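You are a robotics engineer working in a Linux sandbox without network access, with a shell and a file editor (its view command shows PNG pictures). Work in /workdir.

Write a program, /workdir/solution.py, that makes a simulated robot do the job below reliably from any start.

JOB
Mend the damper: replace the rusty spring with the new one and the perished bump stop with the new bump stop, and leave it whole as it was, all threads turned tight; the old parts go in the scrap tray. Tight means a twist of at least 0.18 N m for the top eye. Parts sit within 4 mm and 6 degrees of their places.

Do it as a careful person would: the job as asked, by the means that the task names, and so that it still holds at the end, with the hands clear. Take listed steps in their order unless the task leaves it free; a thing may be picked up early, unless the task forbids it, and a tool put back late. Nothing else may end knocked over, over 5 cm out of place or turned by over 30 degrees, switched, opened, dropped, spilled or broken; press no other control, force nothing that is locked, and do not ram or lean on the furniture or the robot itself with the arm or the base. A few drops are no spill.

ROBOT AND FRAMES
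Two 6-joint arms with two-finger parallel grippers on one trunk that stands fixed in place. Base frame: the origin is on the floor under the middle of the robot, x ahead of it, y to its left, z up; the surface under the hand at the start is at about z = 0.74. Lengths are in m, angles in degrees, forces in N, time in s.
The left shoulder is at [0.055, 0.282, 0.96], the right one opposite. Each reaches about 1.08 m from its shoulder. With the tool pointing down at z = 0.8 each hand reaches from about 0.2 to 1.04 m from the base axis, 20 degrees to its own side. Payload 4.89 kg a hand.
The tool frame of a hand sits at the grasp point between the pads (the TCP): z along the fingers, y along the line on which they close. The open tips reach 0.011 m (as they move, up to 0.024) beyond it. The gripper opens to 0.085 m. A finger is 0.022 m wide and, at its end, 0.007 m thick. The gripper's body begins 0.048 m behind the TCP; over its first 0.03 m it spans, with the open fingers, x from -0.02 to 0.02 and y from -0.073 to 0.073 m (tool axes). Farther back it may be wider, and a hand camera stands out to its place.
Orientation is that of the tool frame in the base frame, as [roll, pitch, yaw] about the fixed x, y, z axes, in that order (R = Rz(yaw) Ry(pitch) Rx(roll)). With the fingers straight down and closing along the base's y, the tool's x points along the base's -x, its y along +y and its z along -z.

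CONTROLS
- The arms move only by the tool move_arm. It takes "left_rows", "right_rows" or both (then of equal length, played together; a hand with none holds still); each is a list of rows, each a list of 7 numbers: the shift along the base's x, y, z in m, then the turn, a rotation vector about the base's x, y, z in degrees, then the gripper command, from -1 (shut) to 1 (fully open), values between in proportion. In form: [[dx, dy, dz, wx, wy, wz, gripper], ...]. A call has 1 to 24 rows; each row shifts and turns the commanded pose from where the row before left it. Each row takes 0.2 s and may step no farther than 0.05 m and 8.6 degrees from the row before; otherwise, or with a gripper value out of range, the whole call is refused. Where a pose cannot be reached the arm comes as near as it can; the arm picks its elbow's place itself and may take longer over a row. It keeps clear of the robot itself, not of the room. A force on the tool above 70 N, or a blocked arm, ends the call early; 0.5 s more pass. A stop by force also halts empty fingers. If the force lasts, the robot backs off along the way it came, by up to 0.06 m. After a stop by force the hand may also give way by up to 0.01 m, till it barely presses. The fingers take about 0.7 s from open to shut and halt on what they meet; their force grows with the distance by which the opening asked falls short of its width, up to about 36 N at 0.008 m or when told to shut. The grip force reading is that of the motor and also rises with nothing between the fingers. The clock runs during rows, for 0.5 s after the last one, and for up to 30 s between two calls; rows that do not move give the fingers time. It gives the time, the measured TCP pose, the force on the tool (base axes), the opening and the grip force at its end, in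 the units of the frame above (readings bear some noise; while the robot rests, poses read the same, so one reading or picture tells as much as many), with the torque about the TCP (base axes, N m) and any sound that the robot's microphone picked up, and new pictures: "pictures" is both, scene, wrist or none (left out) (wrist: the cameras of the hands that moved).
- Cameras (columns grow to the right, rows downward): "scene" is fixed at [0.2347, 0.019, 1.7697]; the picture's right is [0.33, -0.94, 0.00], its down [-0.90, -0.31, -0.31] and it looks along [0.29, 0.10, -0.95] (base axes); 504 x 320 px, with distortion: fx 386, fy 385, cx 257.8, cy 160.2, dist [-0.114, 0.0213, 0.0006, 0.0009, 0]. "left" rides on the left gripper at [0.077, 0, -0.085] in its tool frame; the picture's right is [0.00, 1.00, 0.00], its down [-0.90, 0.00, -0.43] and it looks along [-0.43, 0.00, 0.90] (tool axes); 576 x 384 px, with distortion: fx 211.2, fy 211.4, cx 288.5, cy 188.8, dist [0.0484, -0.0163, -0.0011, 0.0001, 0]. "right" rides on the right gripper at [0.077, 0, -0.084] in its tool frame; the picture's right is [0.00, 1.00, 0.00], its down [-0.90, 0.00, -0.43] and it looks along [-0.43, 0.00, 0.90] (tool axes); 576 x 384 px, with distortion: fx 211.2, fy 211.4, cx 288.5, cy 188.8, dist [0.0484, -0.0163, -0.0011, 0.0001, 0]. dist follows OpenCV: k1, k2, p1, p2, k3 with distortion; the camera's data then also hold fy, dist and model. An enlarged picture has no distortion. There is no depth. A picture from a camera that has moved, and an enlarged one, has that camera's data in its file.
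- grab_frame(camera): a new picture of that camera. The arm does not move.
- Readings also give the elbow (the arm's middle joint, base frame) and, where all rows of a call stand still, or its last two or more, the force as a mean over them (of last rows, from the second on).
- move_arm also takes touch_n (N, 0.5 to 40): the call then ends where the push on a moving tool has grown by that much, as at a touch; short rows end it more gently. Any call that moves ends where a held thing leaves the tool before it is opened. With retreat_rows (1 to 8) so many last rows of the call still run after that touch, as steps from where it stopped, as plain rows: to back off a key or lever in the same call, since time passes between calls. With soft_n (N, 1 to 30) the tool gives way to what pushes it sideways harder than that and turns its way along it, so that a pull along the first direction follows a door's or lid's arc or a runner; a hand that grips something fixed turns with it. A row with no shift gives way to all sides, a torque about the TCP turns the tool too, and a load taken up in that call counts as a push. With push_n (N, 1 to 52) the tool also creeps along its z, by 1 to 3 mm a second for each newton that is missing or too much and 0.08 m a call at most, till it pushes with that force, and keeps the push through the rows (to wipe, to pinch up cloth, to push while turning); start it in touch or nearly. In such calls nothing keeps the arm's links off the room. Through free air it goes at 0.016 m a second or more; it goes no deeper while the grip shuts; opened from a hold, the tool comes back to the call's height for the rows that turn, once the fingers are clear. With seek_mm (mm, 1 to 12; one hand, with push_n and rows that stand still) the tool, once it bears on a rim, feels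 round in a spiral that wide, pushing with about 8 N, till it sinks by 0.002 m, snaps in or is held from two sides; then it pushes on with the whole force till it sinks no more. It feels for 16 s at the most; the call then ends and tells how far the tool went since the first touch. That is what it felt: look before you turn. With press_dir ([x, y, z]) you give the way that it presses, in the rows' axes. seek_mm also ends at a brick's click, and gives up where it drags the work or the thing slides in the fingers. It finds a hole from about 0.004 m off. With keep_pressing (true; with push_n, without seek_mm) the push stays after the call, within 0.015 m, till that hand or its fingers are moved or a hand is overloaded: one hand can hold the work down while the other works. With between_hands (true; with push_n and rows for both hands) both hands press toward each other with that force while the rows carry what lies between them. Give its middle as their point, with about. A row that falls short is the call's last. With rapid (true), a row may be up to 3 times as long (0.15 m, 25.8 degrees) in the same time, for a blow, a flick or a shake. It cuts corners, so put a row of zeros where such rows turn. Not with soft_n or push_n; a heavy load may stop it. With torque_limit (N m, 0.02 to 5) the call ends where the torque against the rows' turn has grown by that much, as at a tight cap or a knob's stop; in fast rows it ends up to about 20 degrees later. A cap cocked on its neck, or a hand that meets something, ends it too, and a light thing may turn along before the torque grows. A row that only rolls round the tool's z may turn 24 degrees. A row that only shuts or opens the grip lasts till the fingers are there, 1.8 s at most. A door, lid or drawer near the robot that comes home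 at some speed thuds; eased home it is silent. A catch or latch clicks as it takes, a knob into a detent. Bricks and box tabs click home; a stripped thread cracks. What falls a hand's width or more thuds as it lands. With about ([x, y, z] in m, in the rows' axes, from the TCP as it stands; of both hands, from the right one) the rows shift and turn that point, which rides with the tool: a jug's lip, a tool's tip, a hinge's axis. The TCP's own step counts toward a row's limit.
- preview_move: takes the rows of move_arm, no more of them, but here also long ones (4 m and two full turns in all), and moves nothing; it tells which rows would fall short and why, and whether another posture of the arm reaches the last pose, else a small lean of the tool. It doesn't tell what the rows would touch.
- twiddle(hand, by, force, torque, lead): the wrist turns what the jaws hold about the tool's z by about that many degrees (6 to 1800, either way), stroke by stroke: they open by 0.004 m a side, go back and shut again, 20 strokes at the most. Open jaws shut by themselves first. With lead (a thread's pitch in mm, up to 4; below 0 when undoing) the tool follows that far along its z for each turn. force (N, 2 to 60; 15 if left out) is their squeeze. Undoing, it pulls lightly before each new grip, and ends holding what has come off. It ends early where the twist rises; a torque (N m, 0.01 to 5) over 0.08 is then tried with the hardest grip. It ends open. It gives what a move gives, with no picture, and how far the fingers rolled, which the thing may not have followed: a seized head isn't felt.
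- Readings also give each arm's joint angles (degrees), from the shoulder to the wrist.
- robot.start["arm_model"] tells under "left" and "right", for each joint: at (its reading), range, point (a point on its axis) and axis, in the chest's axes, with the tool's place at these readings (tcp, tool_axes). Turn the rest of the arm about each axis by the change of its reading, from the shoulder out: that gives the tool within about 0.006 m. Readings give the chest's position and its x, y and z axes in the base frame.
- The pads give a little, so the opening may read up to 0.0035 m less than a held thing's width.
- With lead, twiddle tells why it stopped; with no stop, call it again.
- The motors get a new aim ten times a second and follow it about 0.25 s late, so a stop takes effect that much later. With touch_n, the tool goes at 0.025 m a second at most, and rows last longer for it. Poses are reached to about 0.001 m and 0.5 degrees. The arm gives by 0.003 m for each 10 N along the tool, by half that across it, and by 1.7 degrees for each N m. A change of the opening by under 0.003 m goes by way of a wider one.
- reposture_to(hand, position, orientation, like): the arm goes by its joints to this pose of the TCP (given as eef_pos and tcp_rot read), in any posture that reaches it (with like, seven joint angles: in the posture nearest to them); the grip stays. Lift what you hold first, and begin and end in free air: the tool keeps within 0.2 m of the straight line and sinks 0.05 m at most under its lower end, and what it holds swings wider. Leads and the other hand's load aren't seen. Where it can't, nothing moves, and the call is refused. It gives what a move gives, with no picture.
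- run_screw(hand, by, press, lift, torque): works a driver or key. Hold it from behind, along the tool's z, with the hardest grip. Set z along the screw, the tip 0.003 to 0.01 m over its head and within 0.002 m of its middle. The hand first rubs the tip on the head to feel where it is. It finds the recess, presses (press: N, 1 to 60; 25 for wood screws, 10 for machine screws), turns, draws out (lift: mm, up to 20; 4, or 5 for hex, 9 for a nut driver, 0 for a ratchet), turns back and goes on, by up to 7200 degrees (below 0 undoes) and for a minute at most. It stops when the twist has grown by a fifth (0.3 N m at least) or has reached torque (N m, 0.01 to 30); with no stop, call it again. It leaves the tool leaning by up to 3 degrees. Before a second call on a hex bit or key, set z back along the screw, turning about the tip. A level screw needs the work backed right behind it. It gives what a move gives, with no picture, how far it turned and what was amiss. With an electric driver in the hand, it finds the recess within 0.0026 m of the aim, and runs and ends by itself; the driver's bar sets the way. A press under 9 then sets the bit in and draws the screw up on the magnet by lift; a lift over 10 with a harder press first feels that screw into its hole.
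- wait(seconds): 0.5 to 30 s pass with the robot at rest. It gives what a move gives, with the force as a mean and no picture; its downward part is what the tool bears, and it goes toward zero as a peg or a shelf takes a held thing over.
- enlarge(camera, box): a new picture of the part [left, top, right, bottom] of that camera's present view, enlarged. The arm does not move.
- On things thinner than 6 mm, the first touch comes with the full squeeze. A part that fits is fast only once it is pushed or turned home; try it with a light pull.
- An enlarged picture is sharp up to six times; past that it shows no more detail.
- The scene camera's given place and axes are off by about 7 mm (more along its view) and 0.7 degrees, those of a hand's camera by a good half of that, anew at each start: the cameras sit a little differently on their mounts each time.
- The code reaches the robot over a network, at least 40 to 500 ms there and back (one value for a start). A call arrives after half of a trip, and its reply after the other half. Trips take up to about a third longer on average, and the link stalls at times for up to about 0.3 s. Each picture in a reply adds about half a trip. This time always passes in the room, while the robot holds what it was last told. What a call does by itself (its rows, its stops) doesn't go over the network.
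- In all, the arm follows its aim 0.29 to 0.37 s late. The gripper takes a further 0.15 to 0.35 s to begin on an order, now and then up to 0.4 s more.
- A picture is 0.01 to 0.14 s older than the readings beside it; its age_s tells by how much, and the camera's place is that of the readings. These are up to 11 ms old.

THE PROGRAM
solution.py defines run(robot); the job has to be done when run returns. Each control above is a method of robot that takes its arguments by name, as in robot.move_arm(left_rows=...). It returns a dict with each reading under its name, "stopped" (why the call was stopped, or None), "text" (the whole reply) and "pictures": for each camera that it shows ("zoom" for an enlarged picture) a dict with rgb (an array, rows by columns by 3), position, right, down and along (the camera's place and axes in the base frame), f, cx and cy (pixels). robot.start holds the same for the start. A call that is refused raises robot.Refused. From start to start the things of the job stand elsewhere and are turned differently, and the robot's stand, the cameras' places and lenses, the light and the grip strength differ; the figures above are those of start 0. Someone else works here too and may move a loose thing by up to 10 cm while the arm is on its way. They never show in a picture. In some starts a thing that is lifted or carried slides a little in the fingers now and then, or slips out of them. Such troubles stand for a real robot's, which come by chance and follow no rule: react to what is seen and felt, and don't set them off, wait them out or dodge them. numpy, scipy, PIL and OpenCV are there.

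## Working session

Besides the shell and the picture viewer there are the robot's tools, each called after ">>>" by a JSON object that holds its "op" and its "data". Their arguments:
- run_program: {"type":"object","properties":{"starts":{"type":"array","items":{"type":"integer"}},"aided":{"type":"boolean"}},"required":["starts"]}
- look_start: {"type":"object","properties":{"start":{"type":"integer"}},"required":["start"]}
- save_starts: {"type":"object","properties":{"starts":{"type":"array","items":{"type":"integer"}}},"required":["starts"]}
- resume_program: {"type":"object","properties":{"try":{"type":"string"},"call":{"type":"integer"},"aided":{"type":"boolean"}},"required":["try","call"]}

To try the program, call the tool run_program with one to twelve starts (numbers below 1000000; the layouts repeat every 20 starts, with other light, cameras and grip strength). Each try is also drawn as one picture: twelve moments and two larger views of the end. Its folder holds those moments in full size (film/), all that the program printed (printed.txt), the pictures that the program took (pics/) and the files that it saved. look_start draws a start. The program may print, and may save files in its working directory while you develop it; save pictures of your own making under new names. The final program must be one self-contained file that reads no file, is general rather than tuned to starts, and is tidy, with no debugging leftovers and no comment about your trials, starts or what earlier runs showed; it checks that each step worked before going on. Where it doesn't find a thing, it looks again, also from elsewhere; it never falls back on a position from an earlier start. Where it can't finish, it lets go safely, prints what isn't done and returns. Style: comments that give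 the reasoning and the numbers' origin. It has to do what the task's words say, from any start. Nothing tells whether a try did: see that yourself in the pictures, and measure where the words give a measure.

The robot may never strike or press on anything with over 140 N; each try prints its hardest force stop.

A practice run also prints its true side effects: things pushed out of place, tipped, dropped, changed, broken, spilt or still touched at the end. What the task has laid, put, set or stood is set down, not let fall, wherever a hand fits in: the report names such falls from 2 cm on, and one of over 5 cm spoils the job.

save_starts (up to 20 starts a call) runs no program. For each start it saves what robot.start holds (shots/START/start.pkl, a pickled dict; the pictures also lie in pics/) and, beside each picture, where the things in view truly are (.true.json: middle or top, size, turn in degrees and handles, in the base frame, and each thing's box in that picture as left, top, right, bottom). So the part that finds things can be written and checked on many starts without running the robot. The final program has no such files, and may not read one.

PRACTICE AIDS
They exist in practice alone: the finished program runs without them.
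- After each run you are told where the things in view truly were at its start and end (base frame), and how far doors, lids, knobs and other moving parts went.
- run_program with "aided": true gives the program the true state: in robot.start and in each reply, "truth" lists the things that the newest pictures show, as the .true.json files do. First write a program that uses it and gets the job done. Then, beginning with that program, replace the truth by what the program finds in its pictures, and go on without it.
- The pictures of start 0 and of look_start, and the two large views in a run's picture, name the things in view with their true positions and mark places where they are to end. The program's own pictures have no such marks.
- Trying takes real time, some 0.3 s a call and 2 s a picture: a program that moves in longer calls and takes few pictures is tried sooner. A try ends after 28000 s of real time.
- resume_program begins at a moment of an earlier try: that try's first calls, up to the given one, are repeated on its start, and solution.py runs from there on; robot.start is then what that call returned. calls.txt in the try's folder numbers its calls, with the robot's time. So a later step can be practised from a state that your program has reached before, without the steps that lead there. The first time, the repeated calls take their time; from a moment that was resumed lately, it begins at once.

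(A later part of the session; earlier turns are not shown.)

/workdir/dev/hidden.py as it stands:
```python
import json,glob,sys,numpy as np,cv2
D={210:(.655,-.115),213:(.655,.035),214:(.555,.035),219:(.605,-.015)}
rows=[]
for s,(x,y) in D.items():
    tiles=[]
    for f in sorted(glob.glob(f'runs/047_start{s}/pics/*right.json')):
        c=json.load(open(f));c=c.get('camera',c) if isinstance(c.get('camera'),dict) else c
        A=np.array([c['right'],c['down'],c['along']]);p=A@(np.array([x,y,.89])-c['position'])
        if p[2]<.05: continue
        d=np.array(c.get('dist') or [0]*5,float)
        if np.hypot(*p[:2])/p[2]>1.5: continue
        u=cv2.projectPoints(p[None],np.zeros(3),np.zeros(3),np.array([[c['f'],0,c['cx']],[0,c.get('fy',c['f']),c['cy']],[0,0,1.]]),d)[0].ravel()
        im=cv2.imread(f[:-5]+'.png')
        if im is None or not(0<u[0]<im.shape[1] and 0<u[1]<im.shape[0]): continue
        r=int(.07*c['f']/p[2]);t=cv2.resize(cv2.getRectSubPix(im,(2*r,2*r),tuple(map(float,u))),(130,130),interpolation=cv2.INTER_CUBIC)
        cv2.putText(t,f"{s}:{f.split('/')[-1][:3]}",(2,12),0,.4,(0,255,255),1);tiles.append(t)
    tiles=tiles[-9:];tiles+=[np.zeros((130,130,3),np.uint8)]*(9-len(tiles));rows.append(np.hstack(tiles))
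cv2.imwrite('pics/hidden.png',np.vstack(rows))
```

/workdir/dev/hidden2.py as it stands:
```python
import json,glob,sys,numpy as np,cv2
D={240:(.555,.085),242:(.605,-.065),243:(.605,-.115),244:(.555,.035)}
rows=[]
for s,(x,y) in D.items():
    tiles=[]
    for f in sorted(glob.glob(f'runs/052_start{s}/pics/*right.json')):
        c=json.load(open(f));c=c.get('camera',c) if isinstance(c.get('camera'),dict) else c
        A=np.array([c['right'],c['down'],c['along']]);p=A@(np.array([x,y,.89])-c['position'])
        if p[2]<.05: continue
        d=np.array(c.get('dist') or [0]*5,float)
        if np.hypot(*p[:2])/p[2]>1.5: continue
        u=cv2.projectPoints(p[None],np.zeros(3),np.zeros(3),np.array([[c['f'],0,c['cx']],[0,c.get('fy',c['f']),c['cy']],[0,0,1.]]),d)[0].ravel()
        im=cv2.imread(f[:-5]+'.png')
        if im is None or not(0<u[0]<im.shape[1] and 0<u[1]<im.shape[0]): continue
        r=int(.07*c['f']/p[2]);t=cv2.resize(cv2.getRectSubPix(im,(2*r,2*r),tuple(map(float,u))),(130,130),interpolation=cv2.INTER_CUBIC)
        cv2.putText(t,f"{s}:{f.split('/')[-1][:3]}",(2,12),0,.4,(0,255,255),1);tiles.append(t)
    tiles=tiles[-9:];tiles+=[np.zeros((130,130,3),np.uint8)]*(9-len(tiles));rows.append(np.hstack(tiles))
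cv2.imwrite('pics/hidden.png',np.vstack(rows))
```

>>> {"op": "run_program", "data": {"starts": [270,271,272,273,274,275,276,277,278,279], "aided": false}}

```text
start 270: the program ran to its end; ended at 1066 s after 603 calls; force stops 0; side effects: none; picture: runs/058_start270/film.png
truly, at the start (base frame, m): new bump stop middle [0.541, -0.071, 0.75], turned -85.0 degrees; new spring middle [0.646, -0.207, 0.799], turned -30.0 degrees; blue shroud middle [0.655, -0.115, 0.893], turned -90.0 degrees; top eye middle [0.655, -0.115, 0.952], turned -90.0 degrees; rusty spring middle [0.655, -0.115, 0.861], turned -90.0 degrees; scrap top [0.66, 0.082, 0.744], turned -83.0 degrees; rubber bush middle [0.575, -0.455, 0.751], turned -90.0 degrees
truly, at the end (base frame, m): new spring middle [0.656, -0.114, 0.861], turned 105.0 degrees; blue shroud middle [0.654, -0.114, 0.893], turned 178.0 degrees; top eye middle [0.655, -0.115, 0.952], turned 90.0 degrees; rusty spring middle [0.635, 0.082, 0.761], turned 97.0 degrees; perished bump stop middle [0.727, 0.091, 0.754], turned -38.0 degrees; scrap top [0.66, 0.082, 0.744], turned -83.0 degrees; rubber bush middle [0.575, -0.455, 0.751], turned -90.0 degrees; rubber bush middle [0.575, -0.515, 0.751], turned -90.0 degrees; head nut middle [0.59, 0.39, 0.749], turned -90.0 degrees; head nut middle [0.59, 0.34, 0.749], turned -90.0 degrees; rubber bush middle [0.633, -0.455, 0.751], turned -90.0 degrees; rubber bush middle [0.633, -0.515, 0.751], turned -90.0 degrees; head nut middle [0.59, 0.29, 0.749], turned -90.0 degrees; hollow dowel middle [0.655, 0.375, 0.748], turned -90.0 degrees; wheel hub middle [0.625, -0.645, 0.768], turned -90.0 degrees; head nut middle [0.59, 0.24, 0.749],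 turned -90.0 degrees
Going on after a setback: the spring guide slipped out of the fingers.
The top eye is tightened to 0.48 N m.
The damper is mended and the old parts are in the tray.

start 271: the program ran to its end; ended at 982 s after 520 calls; force stops 0; side effects: none; picture: runs/058_start271/film.png
truly, at the start (base frame, m): new bump stop middle [0.466, -0.17, 0.75], turned -140.0 degrees; new spring middle [0.524, -0.181, 0.799], turned 179.0 degrees; blue shroud middle [0.605, -0.115, 0.893], turned -90.0 degrees; top eye middle [0.605, -0.115, 0.952], turned -90.0 degrees; rusty spring middle [0.605, -0.115, 0.861], turned -90.0 degrees; scrap top [0.52, 0.057, 0.744], turned -84.0 degrees; plug cap middle [0.605, 0.25, 0.764], turned -90.0 degrees; head nut middle [0.54, 0.24, 0.749], turned -90.0 degrees
truly, at the end (base frame, m): new bump stop middle [0.605, -0.115, 0.885], turned 22.0 degrees; new spring middle [0.606, -0.115, 0.861], turned -47.0 degrees; spring guide middle [0.606, -0.115, 0.92], turned -174.0 degrees; blue shroud middle [0.606, -0.115, 0.893], turned -176.0 degrees; top eye middle [0.605, -0.115, 0.952], turned -92.0 degrees; rusty spring middle [0.495, 0.058, 0.761], turned 97.0 degrees; perished bump stop middle [0.59, 0.064, 0.754], turned -38.0 degrees; scrap top [0.52, 0.057, 0.744], turned -84.0 degrees; rubber bush middle [0.525, -0.455, 0.751], turned -90.0 degrees; rubber bush middle [0.525, -0.515, 0.751], turned -90.0 degrees; head nut middle [0.54, 0.39, 0.749], turned -90.0 degrees; head nut middle [0.54, 0.34, 0.749], turned -90.0 degrees; rubber bush middle [0.583, -0.455, 0.751], turned -90.0 degrees; rubber bush middle [0.583, -0.515, 0.751], turned -90.0 degrees; head nut middle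 [0.54, 0.29, 0.749], turned -90.0 degrees; hollow dowel middle [0.605, 0.375, 0.748], turned -90.0 degrees
The top eye is tightened to 0.52 N m.
The damper is mended and the old parts are in the tray.

start 272: the program ran to its end; ended at 1243 s after 651 calls; force stops 0; side effects: none; picture: runs/058_start272/film.png
truly, at the start (base frame, m): new bump stop middle [0.743, -0.042, 0.75], turned -98.0 degrees; new spring middle [0.471, -0.123, 0.799], turned -50.0 degrees; blue shroud middle [0.605, -0.065, 0.893], turned -90.0 degrees; top eye middle [0.605, -0.065, 0.952], turned -90.0 degrees; rusty spring middle [0.605, -0.065, 0.861], turned -90.0 degrees; scrap top [0.673, 0.088, 0.744], turned -115.0 degrees
truly, at the end (base frame, m): new bump stop middle [0.604, -0.065, 0.885], turned -82.0 degrees; new spring middle [0.605, -0.064, 0.861], turned 90.0 degrees; blue shroud middle [0.605, -0.065, 0.893], turned 179.0 degrees; top eye middle [0.605, -0.065, 0.952], turned 89.0 degrees; rusty spring middle [0.656, 0.101, 0.761], turned 65.0 degrees; perished bump stop middle [0.746, 0.054, 0.754], turned -159.0 degrees; scrap top [0.673, 0.088, 0.744], turned -115.0 degrees; rubber bush middle [0.525, -0.465, 0.751], turned -90.0 degrees; rubber bush middle [0.525, -0.405, 0.751], turned -90.0 degrees; rubber bush middle [0.583, -0.465, 0.751], turned -90.0 degrees; rubber bush middle [0.583, -0.405, 0.751], turned -90.0 degrees; wheel hub middle [0.575, -0.595, 0.768], turned -90.0 degrees; plug cap middle [0.605, 0.3, 0.764], turned -90.0 degrees; spacer tube middle [0.645, -0.465, 0.757], turned -90.0 degrees; wheel bearing middle [0.645, -0.4, 0.745], turned -90.0 degrees; spark plug middle [0.685, 0.405, 0.794], turned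 -90.0 degrees
Going on after a setback: the top eye slipped out of the fingers.
Going on after a setback: the fingers closed to 22 mm on the top eye.
The top eye is tightened to 0.50 N m.
The damper is mended and the old parts are in the tray.

start 273: the program ran to its end; ended at 1070 s after 541 calls; force stops 0; side effects: none; picture: runs/058_start273/film.png
truly, at the start (base frame, m): new bump stop middle [0.656, -0.171, 0.75], turned -24.0 degrees; new spring middle [0.592, 0.069, 0.799], turned -126.0 degrees; blue shroud middle [0.655, 0.035, 0.893], turned -90.0 degrees; top eye middle [0.655, 0.035, 0.952], turned -90.0 degrees; rusty spring middle [0.655, 0.035, 0.861], turned -90.0 degrees; scrap top [0.691, 0.2, 0.744], turned -67.0 degrees; plug cap middle [0.655, 0.4, 0.764], turned -90.0 degrees; head nut middle [0.59, 0.39, 0.749], turned -90.0 degrees
truly, at the end (base frame, m): new spring middle [0.655, 0.034, 0.861], turned 15.0 degrees; blue shroud middle [0.655, 0.036, 0.893], turned -177.0 degrees; top eye middle [0.655, 0.035, 0.952], turned 89.0 degrees; rusty spring middle [0.666, 0.197, 0.761], turned 113.0 degrees; perished bump stop middle [0.754, 0.227, 0.754], turned -23.0 degrees; scrap top [0.691, 0.2, 0.744], turned -67.0 degrees; head nut middle [0.59, 0.44, 0.749], turned -90.0 degrees; head nut middle [0.59, 0.49, 0.749], turned -90.0 degrees; rubber bush middle [0.575, -0.365, 0.751], turned -90.0 degrees; head nut middle [0.59, 0.39, 0.749], turned -90.0 degrees; head nut middle [0.59, 0.54, 0.749], turned -90.0 degrees; wheel hub middle [0.625, -0.495, 0.768], turned -90.0 degrees; rubber bush middle [0.575, -0.305, 0.751], turned -90.0 degrees; plug cap middle [0.655, 0.4, 0.764], turned -90.0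 degrees; hollow dowel middle [0.655, 0.465, 0.748], turned -90.0 degrees; hollow dowel middle [0.655, 0.525, 0.748], turned -90.0 degrees
Going on after a setback: the spring guide slipped out of the fingers.
The top eye is tightened to 0.37 N m.
The damper is mended and the old parts are in the tray.

start 274: the program ran to its end; ended at 1032 s after 534 calls; force stops 0; side effects: none; picture: runs/058_start274/film.png
truly, at the start (base frame, m): new bump stop middle [0.669, -0.076, 0.75], turned 108.0 degrees; new spring middle [0.613, 0.007, 0.799], turned -96.0 degrees; blue shroud middle [0.555, 0.035, 0.893], turned -90.0 degrees; top eye middle [0.555, 0.035, 0.952], turned -90.0 degrees; rusty spring middle [0.555, 0.035, 0.861], turned -90.0 degrees; scrap top [0.555, 0.21, 0.744], turned -71.0 degrees; rubber bush middle [0.533, -0.305, 0.751], turned -90.0 degrees; rubber bush middle [0.475, -0.305, 0.751], turned -90.0 degrees; wheel bearing middle [0.595, -0.3, 0.745], turned -90.0 degrees; spacer tube middle [0.595, -0.365, 0.757], turned -90.0 degrees; rubber bush middle [0.533, -0.365, 0.751], turned -90.0 degrees; rubber bush middle [0.475, -0.365, 0.751], turned -90.0 degrees
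truly, at the end (base frame, m): new bump stop middle [0.555, 0.034, 0.885], turned -148.0 degrees; new spring middle [0.555, 0.035, 0.861], turned 85.0 degrees; blue shroud middle [0.554, 0.036, 0.893], turned -176.0 degrees; top eye middle [0.555, 0.035, 0.952], turned -90.0 degrees; rusty spring middle [0.528, 0.207, 0.761], turned 110.0 degrees; perished bump stop middle [0.622, 0.235, 0.754], turned -26.0 degrees; scrap top [0.555, 0.21, 0.744], turned -71.0 degrees; head nut middle [0.49, 0.44, 0.749], turned -90.0 degrees; head nut middle [0.49, 0.49, 0.749], turned -90.0 degrees; wheel hub middle [0.525, -0.495, 0.768], turned -90.0 degrees; rubber bush middle [0.475, -0.365, 0.751], turned -90.0 degrees; head nut middle [0.49, 0.39, 0.749], turned -90.0 degrees; head nut middle [0.49, 0.54, 0.749], turned -90.0 degrees; plug cap middle [0.555, 0.4, 0.764], turned -90.0 degrees; rubber bush middle [0.475, -0.305, 0.751], turned -90.0 degrees; rubber bush middle [0.533, -0.365, 0.751], turned -90.0 degrees
The top eye is tightened to 0.32 N m.
The damper is mended and the old parts are in the tray.

start 275: the program ran to its end; ended at 957 s after 520 calls; force stops 0; side effects: none; picture: runs/058_start275/film.png
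truly, at the start (base frame, m): new bump stop middle [0.487, -0.165, 0.75], turned 89.0 degrees; new spring middle [0.505, -0.073, 0.799], turned -135.0 degrees; blue shroud middle [0.555, 0.035, 0.893], turned -90.0 degrees; top eye middle [0.555, 0.035, 0.952], turned -90.0 degrees; rusty spring middle [0.555, 0.035, 0.861], turned -90.0 degrees; scrap top [0.537, 0.244, 0.744], turned -112.0 degrees; plug cap middle [0.555, 0.4, 0.764], turned -90.0 degrees; rubber bush middle [0.533, -0.305, 0.751], turned -90.0 degrees; wheel bearing middle [0.595, -0.3, 0.745], turned -90.0 degrees; rubber bush middle [0.475, -0.305, 0.751], turned -90.0 degrees; reed valve middle [0.635, 0.435, 0.771], turned -90.0 degrees
truly, at the end (base frame, m): new bump stop middle [0.555, 0.034, 0.885], turned -120.0 degrees; new spring middle [0.555, 0.036, 0.861], turned -1.0 degrees; spring guide middle [0.555, 0.035, 0.92], turned 97.0 degrees; blue shroud middle [0.556, 0.035, 0.893], turned -179.0 degrees; top eye middle [0.555, 0.035, 0.952], turned 90.0 degrees; rusty spring middle [0.511, 0.247, 0.761], turned 68.0 degrees; perished bump stop middle [0.602, 0.218, 0.754], turned -158.0 degrees; scrap top [0.537, 0.244, 0.744], turned -112.0 degrees; head nut middle [0.49, 0.44, 0.749], turned -90.0 degrees; head nut middle [0.49, 0.49, 0.749], turned -90.0 degrees; wheel hub middle [0.525, -0.495, 0.768], turned -90.0 degrees; rubber bush middle [0.475, -0.365, 0.751], turned -90.0 degrees; head nut middle [0.49, 0.39, 0.749], turned -90.0 degrees; head nut middle [0.49, 0.54, 0.749], turned -90.0 degrees; plug cap middle [0.555, 0.4, 0.764], turned -90.0 degrees; rubber bush middle [0.475, -0.305, 0.751], turned -90.0 degrees
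Going on after a setback: the spring guide is no longer where it was.
The top eye is tightened to 0.51 N m.
The damper is mended and the old parts are in the tray.

start 276: the program ran to its end; ended at 1056 s after 551 calls; force stops 0; side effects: none; picture: runs/058_start276/film.png
truly, at the start (base frame, m): new bump stop middle [0.571, -0.181, 0.75], turned -117.0 degrees; new spring middle [0.652, -0.042, 0.799], turned 147.0 degrees; blue shroud middle [0.555, 0.035, 0.893], turned -90.0 degrees; top eye middle [0.555, 0.035, 0.952], turned -90.0 degrees; rusty spring middle [0.555, 0.035, 0.861], turned -90.0 degrees; scrap top [0.441, 0.191, 0.744], turned -84.0 degrees; rubber bush middle [0.533, -0.305, 0.751], turned -90.0 degrees; rubber bush middle [0.475, -0.305, 0.751], turned -90.0 degrees; wheel bearing middle [0.595, -0.3, 0.745], turned -90.0 degrees; plug cap middle [0.555, 0.4, 0.764], turned -90.0 degrees; spacer tube middle [0.595, -0.365, 0.757], turned -90.0 degrees
truly, at the end (base frame, m): new bump stop middle [0.555, 0.035, 0.885], turned -71.0 degrees; new spring middle [0.555, 0.035, 0.861], turned -47.0 degrees; spring guide middle [0.555, 0.035, 0.92], turned 157.0 degrees; blue shroud middle [0.554, 0.036, 0.893], turned -179.0 degrees; top eye middle [0.555, 0.035, 0.952], turned -92.0 degrees; rusty spring middle [0.414, 0.193, 0.761], turned 96.0 degrees; perished bump stop middle [0.508, 0.198, 0.754], turned -39.0 degrees; scrap top [0.441, 0.191, 0.744], turned -84.0 degrees; head nut middle [0.49, 0.44, 0.749], turned -90.0 degrees; head nut middle [0.49, 0.49, 0.749], turned -90.0 degrees; wheel hub middle [0.525, -0.495, 0.768], turned -90.0 degrees; rubber bush middle [0.475, -0.365, 0.751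], turned -90.0 degrees; head nut middle [0.49, 0.39, 0.749], turned -90.0 degrees; head nut middle [0.49, 0.54, 0.749], turned -90.0 degrees; plug cap middle [0.555, 0.4, 0.764], turned -90.0 degrees; rubber bush middle [0.475, -0.305, 0.751], turned -90.0 degrees
Going on after a setback: the new spring slipped out of the fingers.
The top eye is tightened to 0.47 N m.
The damper is mended and the old parts are in the tray.

start 277: the program ran to its end; ended at 897 s after 509 calls; force stops 0; side effects: none; picture: runs/058_start277/film.png
truly, at the start (base frame, m): new bump stop middle [0.47, -0.048, 0.75], turned 40.0 degrees; new spring middle [0.562, -0.17, 0.799], turned -179.0 degrees; blue shroud middle [0.555, -0.065, 0.893], turned -90.0 degrees; top eye middle [0.555, -0.065, 0.952], turned -90.0 degrees; rusty spring middle [0.555, -0.065, 0.861], turned -90.0 degrees; scrap top [0.506, 0.113, 0.744], turned -108.0 degrees
truly, at the end (base frame, m): new bump stop middle [0.555, -0.065, 0.885], turned 112.0 degrees; new spring middle [0.556, -0.065, 0.861], turned -55.0 degrees; spring guide middle [0.555, -0.065, 0.92], turned -159.0 degrees; blue shroud middle [0.556, -0.065, 0.893], turned -173.0 degrees; top eye middle [0.555, -0.065, 0.952], turned 89.0 degrees; rusty spring middle [0.484, 0.127, 0.761], turned 72.0 degrees; perished bump stop middle [0.572, 0.091, 0.754], turned -153.0 degrees; scrap top [0.506, 0.113, 0.744], turned -108.0 degrees; rubber bush middle [0.475, -0.465, 0.751], turned -90.0 degrees; rubber bush middle [0.475, -0.405, 0.751], turned -90.0 degrees; head nut middle [0.49, 0.44, 0.749], turned -90.0 degrees; head nut middle [0.49, 0.39, 0.749], turned -90.0 degrees; rubber bush middle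 [0.533, -0.465, 0.751], turned -90.0 degrees; head nut middle [0.49, 0.34, 0.749], turned -90.0 degrees; rubber bush middle [0.533, -0.405, 0.751], turned -90.0 degrees; wheel hub middle [0.525, -0.595, 0.768], turned -90.0 degrees
The top eye is tightened to 0.32 N m.
The damper is mended and the old parts are in the tray.

start 278: the program ran to its end; ended at 1041 s after 518 calls; force stops 1, the hardest at 70 N; side effects: none; picture: runs/058_start278/film.png
truly, at the start (base frame, m): new bump stop middle [0.564, -0.141, 0.75], turned -89.0 degrees; new spring middle [0.666, -0.159, 0.799], turned -153.0 degrees; blue shroud middle [0.605, -0.015, 0.893], turned -90.0 degrees; top eye middle [0.605, -0.015, 0.952], turned -90.0 degrees; rusty spring middle [0.605, -0.015, 0.861], turned -90.0 degrees; scrap top [0.586, 0.187, 0.744], turned -110.0 degrees
truly, at the end (base frame, m): new bump stop middle [0.604, -0.015, 0.885], turned -44.0 degrees; new spring middle [0.604, -0.014, 0.861], turned -19.0 degrees; spring guide middle [0.605, -0.014, 0.92], turned -156.0 degrees; blue shroud middle [0.605, -0.015, 0.893], turned -173.0 degrees; top eye middle [0.605, -0.015, 0.952], turned -89.0 degrees; rusty spring middle [0.564, 0.2, 0.761], turned 70.0 degrees; perished bump stop middle [0.65, 0.163, 0.754], turned -155.0 degrees; scrap top [0.586, 0.187, 0.744], turned -110.0 degrees; rubber bush middle [0.525, -0.415, 0.751], turned -90.0 degrees; head nut middle [0.54, 0.44, 0.749], turned -90.0 degrees; head nut middle [0.54, 0.49, 0.749], turned -90.0 degrees; rubber bush middle [0.525, -0.355, 0.751], turned -90.0 degrees; head nut middle [0.54, 0.39, 0.749], turned -90.0 degrees; wheel hub middle [0.575, -0.545, 0.768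], turned -90.0 degrees; head nut middle [0.54, 0.34, 0.749], turned -90.0 degrees; rubber bush middle [0.583, -0.415, 0.751], turned -90.0 degrees
Going on after a setback: the right hand was stopped: stopped in row 3 (right hand): the force on the tool passed its limit at 70 N (the readings are from after the stop); the commanded pose is now the measured one.
The top eye is tightened to 0.40 N m.
The damper is mended and the old parts are in the tray.

start 279: the program ran to its end; ended at 968 s after 475 calls; force stops 0; side effects: none; picture: runs/058_start279/film.png
truly, at the start (base frame, m): new bump stop middle [0.446, -0.145, 0.75], turned -47.0 degrees; new spring middle [0.605, -0.132, 0.799], turned -26.0 degrees; blue shroud middle [0.605, -0.015, 0.893], turned -90.0 degrees; top eye middle [0.605, -0.015, 0.952], turned -90.0 degrees; rusty spring middle [0.605, -0.015, 0.861], turned -90.0 degrees; scrap top [0.637, 0.14, 0.744], turned -80.0 degrees
truly, at the end (base frame, m): new spring middle [0.605, -0.015, 0.861], turned 109.0 degrees; blue shroud middle [0.606, -0.014, 0.893], turned 179.0 degrees; top eye middle [0.605, -0.015, 0.952], turned 89.0 degrees; rusty spring middle [0.611, 0.138, 0.761], turned 100.0 degrees; perished bump stop middle [0.705, 0.149, 0.754], turned -35.0 degrees; scrap top [0.637, 0.14, 0.744], turned -80.0 degrees; rubber bush middle [0.525, -0.415, 0.751], turned -90.0 degrees; head nut middle [0.54, 0.44, 0.749], turned -90.0 degrees; head nut middle [0.54, 0.49, 0.749], turned -90.0 degrees; head nut middle [0.54, 0.39, 0.749], turned -90.0 degrees; rubber bush middle [0.525, -0.355, 0.751], turned -90.0 degrees; wheel hub middle [0.575, -0.545, 0.768], turned -90.0 degrees; head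 nut middle [0.54, 0.34, 0.749], turned -90.0 degrees; rubber bush middle [0.583, -0.415, 0.751], turned -90.0 degrees; rubber bush middle [0.583, -0.355, 0.751], turned -90.0 degrees; hollow dowel middle [0.605, 0.475, 0.748], turned -90.0 degrees
The top eye is tightened to 0.32 N m.
The damper is mended and the old parts are in the tray.
```

```bash
cd /workdir && cmp solution.py dev/final_v9.py && sed -e 's/^D=.*/D={270:(.655,-.115),272:(.605,-.065),273:(.655,.035),274:(.555,.035),279:(.605,-.015)}/; s/047_start/058_start/' dev/hidden.py > dev/hidden2.py && python dev/hidden2.py; grep -v -E "move_arm$|enlarge$|grab_frame$|preview_move$" runs/058_start278/calls.txt | head; awk '{printf "%s%s:%.1f ", substr($4,1,1), $1, $2-p; p=$2} END{print ""}' runs/058_start278/calls.txt | tr ' ' '\n' | sed -n '50,470p' | tr '\n' ' ' | sed -E 's/m[0-9]+:1\.[0-3] /. /g' | cut -c1-3300
```

```text
m50:2.5 . m52:3.6 e53:0.4 m54:4.5 e55:0.3 m56:5.1 e57:0.3 m58:4.5 e59:0.4 m60:3.5 e61:0.3 m62:4.6 e63:0.3 p64:0.7 m65:3.1 . m67:3.4 . m69:1.8 m70:2.4 m71:2.4 . . m74:1.6 m75:2.8 m76:1.4 m77:1.7 m78:2.8 . . m81:2.5 m82:2.7 m83:1.4 m84:2.0 m85:2.8 . m87:2.1 m88:2.6 m89:2.8 m90:1.4 . . m93:1.8 m94:2.8 . . m97:1.8 m98:2.8 m99:1.4 . m101:2.4 m102:2.8 m103:1.5 . m105:2.3 m106:2.8 . . . . m111:1.8 m112:2.7 . . m115:1.8 m116:2.8 m117:1.4 m118:2.0 m119:2.7 . . m122:1.8 m123:2.8 m124:1.4 . m126:2.4 m127:2.6 . . m130:1.6 m131:2.8 m132:1.4 . m134:1.8 m135:2.7 . . p138:0.5 . m140:3.2 p141:0.4 m142:3.0 g143:0.3 m144:1.8 . . . m148:5.8 m149:1.4 m150:2.9 m151:1.6 m152:2.2 m153:4.0 e154:0.3 m155:4.5 e156:0.3 p157:1.0 m158:3.0 m159:1.4 . . m162:3.3 . . . m166:2.4 m167:4.7 p168:0.4 m169:5.8 g170:0.3 m171:1.8 . . m174:5.8 m175:1.5 m176:3.2 m177:1.8 m178:2.2 m179:4.0 e180:0.3 m181:4.6 e182:0.3 p183:0.8 m184:2.6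 . . . m188:4.2 . . m191:2.4 m192:2.0 p193:0.4 m194:5.8 . g196:0.3 m197:1.6 . . m200:5.8 m201:1.4 m202:3.2 m203:1.8 m204:2.2 m205:4.1 e206:0.4 m207:4.5 e208:0.3 m209:4.0 p210:0.3 m211:6.0 m212:3.5 m213:1.4 . . . m217:3.5 . . . m221:1.8 m222:5.7 m223:2.0 p224:0.4 m225:5.8 m226:3.5 g227:0.3 m228:1.8 . m230:5.8 m231:3.8 m232:3.2 m233:1.8 m234:2.2 m235:4.2 e236:0.3 m237:4.5 e238:0.3 p239:0.9 m240:2.8 m241:1.4 . m243:3.3 . . . m247:1.7 m248:3.6 p249:0.5 m250:4.0 g251:0.3 m252:1.8 . . . m256:5.8 m257:1.4 m258:3.1 m259:1.6 m260:2.2 m261:3.6 e262:0.3 m263:4.5 e264:0.3 m265:4.4 m266:3.8 e267:0.3 m268:4.5 e269:0.4 p270:0.6 m271:2.0 g272:0.4 m273:2.0 . . . m277:3.9 e278:0.5 m279:1.4 . . m282:3.2 e283:0.3 m284:2.0 m285:2.7 m286:4.2 . . . m290:3.2 m291:10.0 m292:1.4 m293:1.8 m294:1.4 m295:1.6 . . . m299:2.6 . m301:3.6 e302:0.3 m303:4.6 e304:0.3 p305:1.0 m306:2.0 g307:0.3 m308:1.8 . . . . e313:0.5 . . . m317:4.2 . . e320:0.3 m321:2.7 m322:2.7 m323:5.8 m324:1.8 . . . m328:5.8 m329:3.7 m330:1.8 m331:1.4 m332:1.7 . m334:2.6 . m336:3.4 e337:0.4 m338:4.5 e339:0.3 p340:0.9 m341:2.0 g342:0.4 m343:1.9 m344:4.2 e345:0.3 m346:1.4 . . m349:2.9 . e351:0.3 m352:2.6 m353:2.8 m354:5.8 m355:2.0 . . . m359:3.4 m360:3.8 . m362:1.8 . m364:1.5 . . . m368:2.6 . m370:3.3 e371:0.4 m372:4.5 e373:0.3 p374:0.8 m375:2.0 g376:0.3 m377:2.0 . . . m381:1.8 e382:0.2 m383:1.4 . . m386:4.3 . . e389:0.3 m390:2.6 m391:2.9 m392:5.7 m393:1.8 . . . m397:3.5 m398:9.8 . m400:1.7 . m402:1.8 . m404:2.7 . m406:3.3 e407:0.3 m408:4.6 m409:1.4 e410:0.3 p411:1.0 m412:3.3 g413:0.3 m414:1.9 . . . m418:3.0 e419:0.3 m420:1.4 . . m423:4.0 . . . e427:0.4 m428:2.0 m429:2.7 m430:5.8 m431:4.0 . . . m435:3.4 m436:5.4 m437:3.4 . . m440:2.7 m441:2.8 m442:1.4 m443:2.4 m444:3.4 m445:2.0 m446:2.8 m447:1.4 . . . m451:2.5 m452:3.4 m453:2.0 m454:2.8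 m455:1.4 . . . m459:2.5 m460:3.3 m461:2.2 m462:2.8 m463:1.4 . . . m467:1.9 m468:3.4 m469:2.0 m470:2.8 
```

View /workdir/pics/hidden.png

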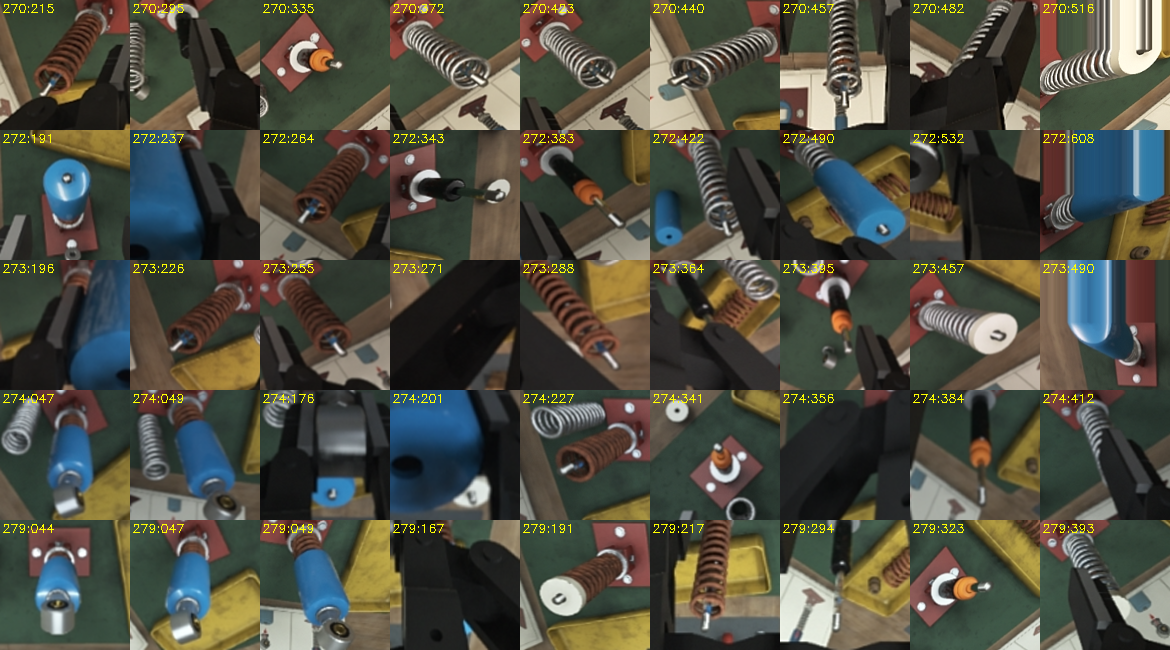

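View /workdir/runs/058_start278/film.png

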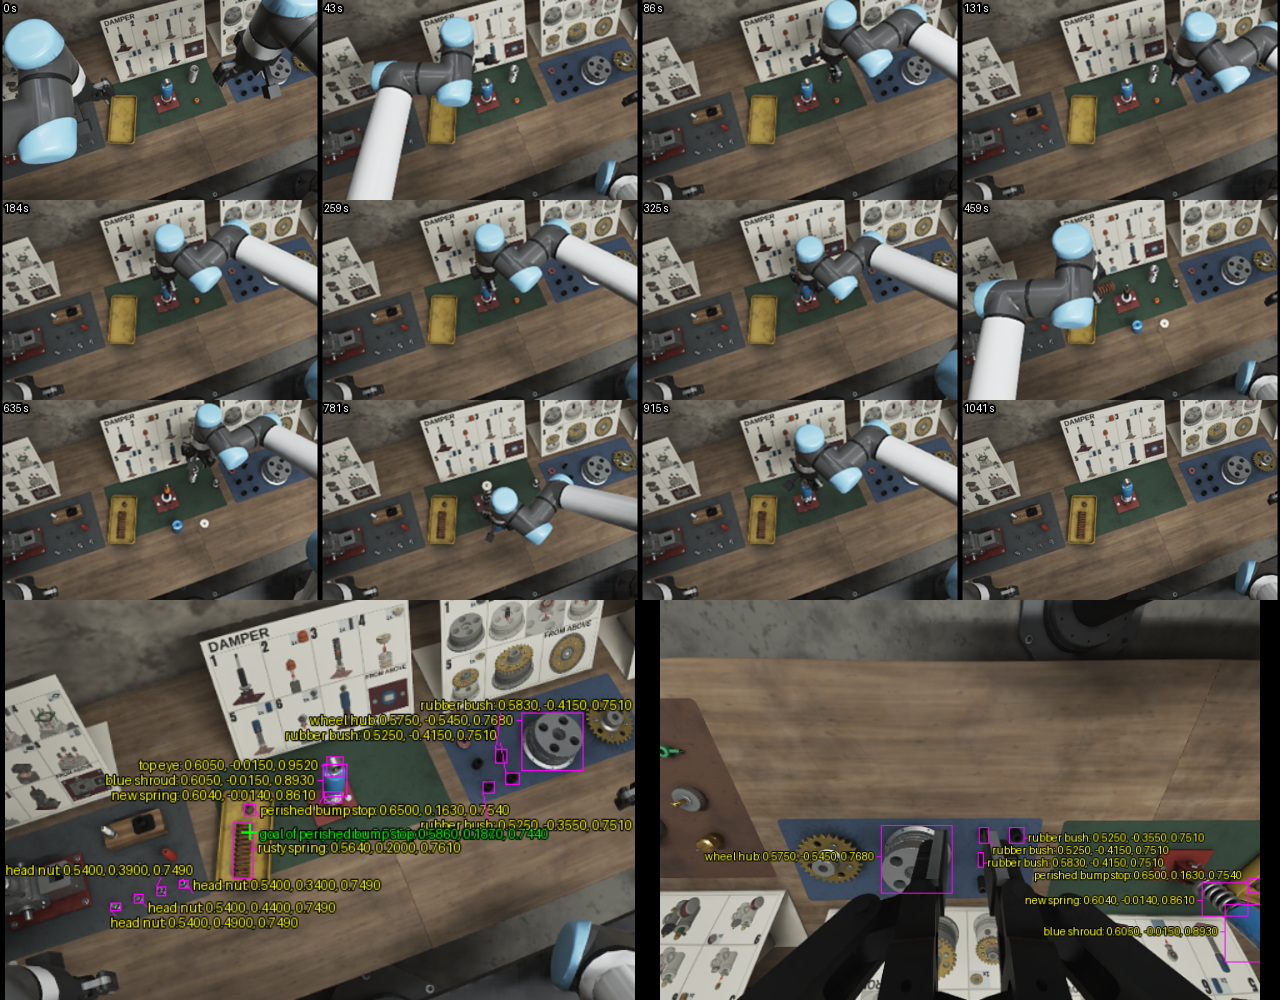

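```bash
cd /workdir && cmp solution.py dev/final_v9.py && echo same && wc -l solution.py && python3 -c "import ast,sys; ast.parse(open('solution.py').read()); print('parses')" && grep -nE "open\(|np\.load|pickle|imread|imwrite|truth" solution.py | head
```

```text
same
1591 solution.py
parses
```

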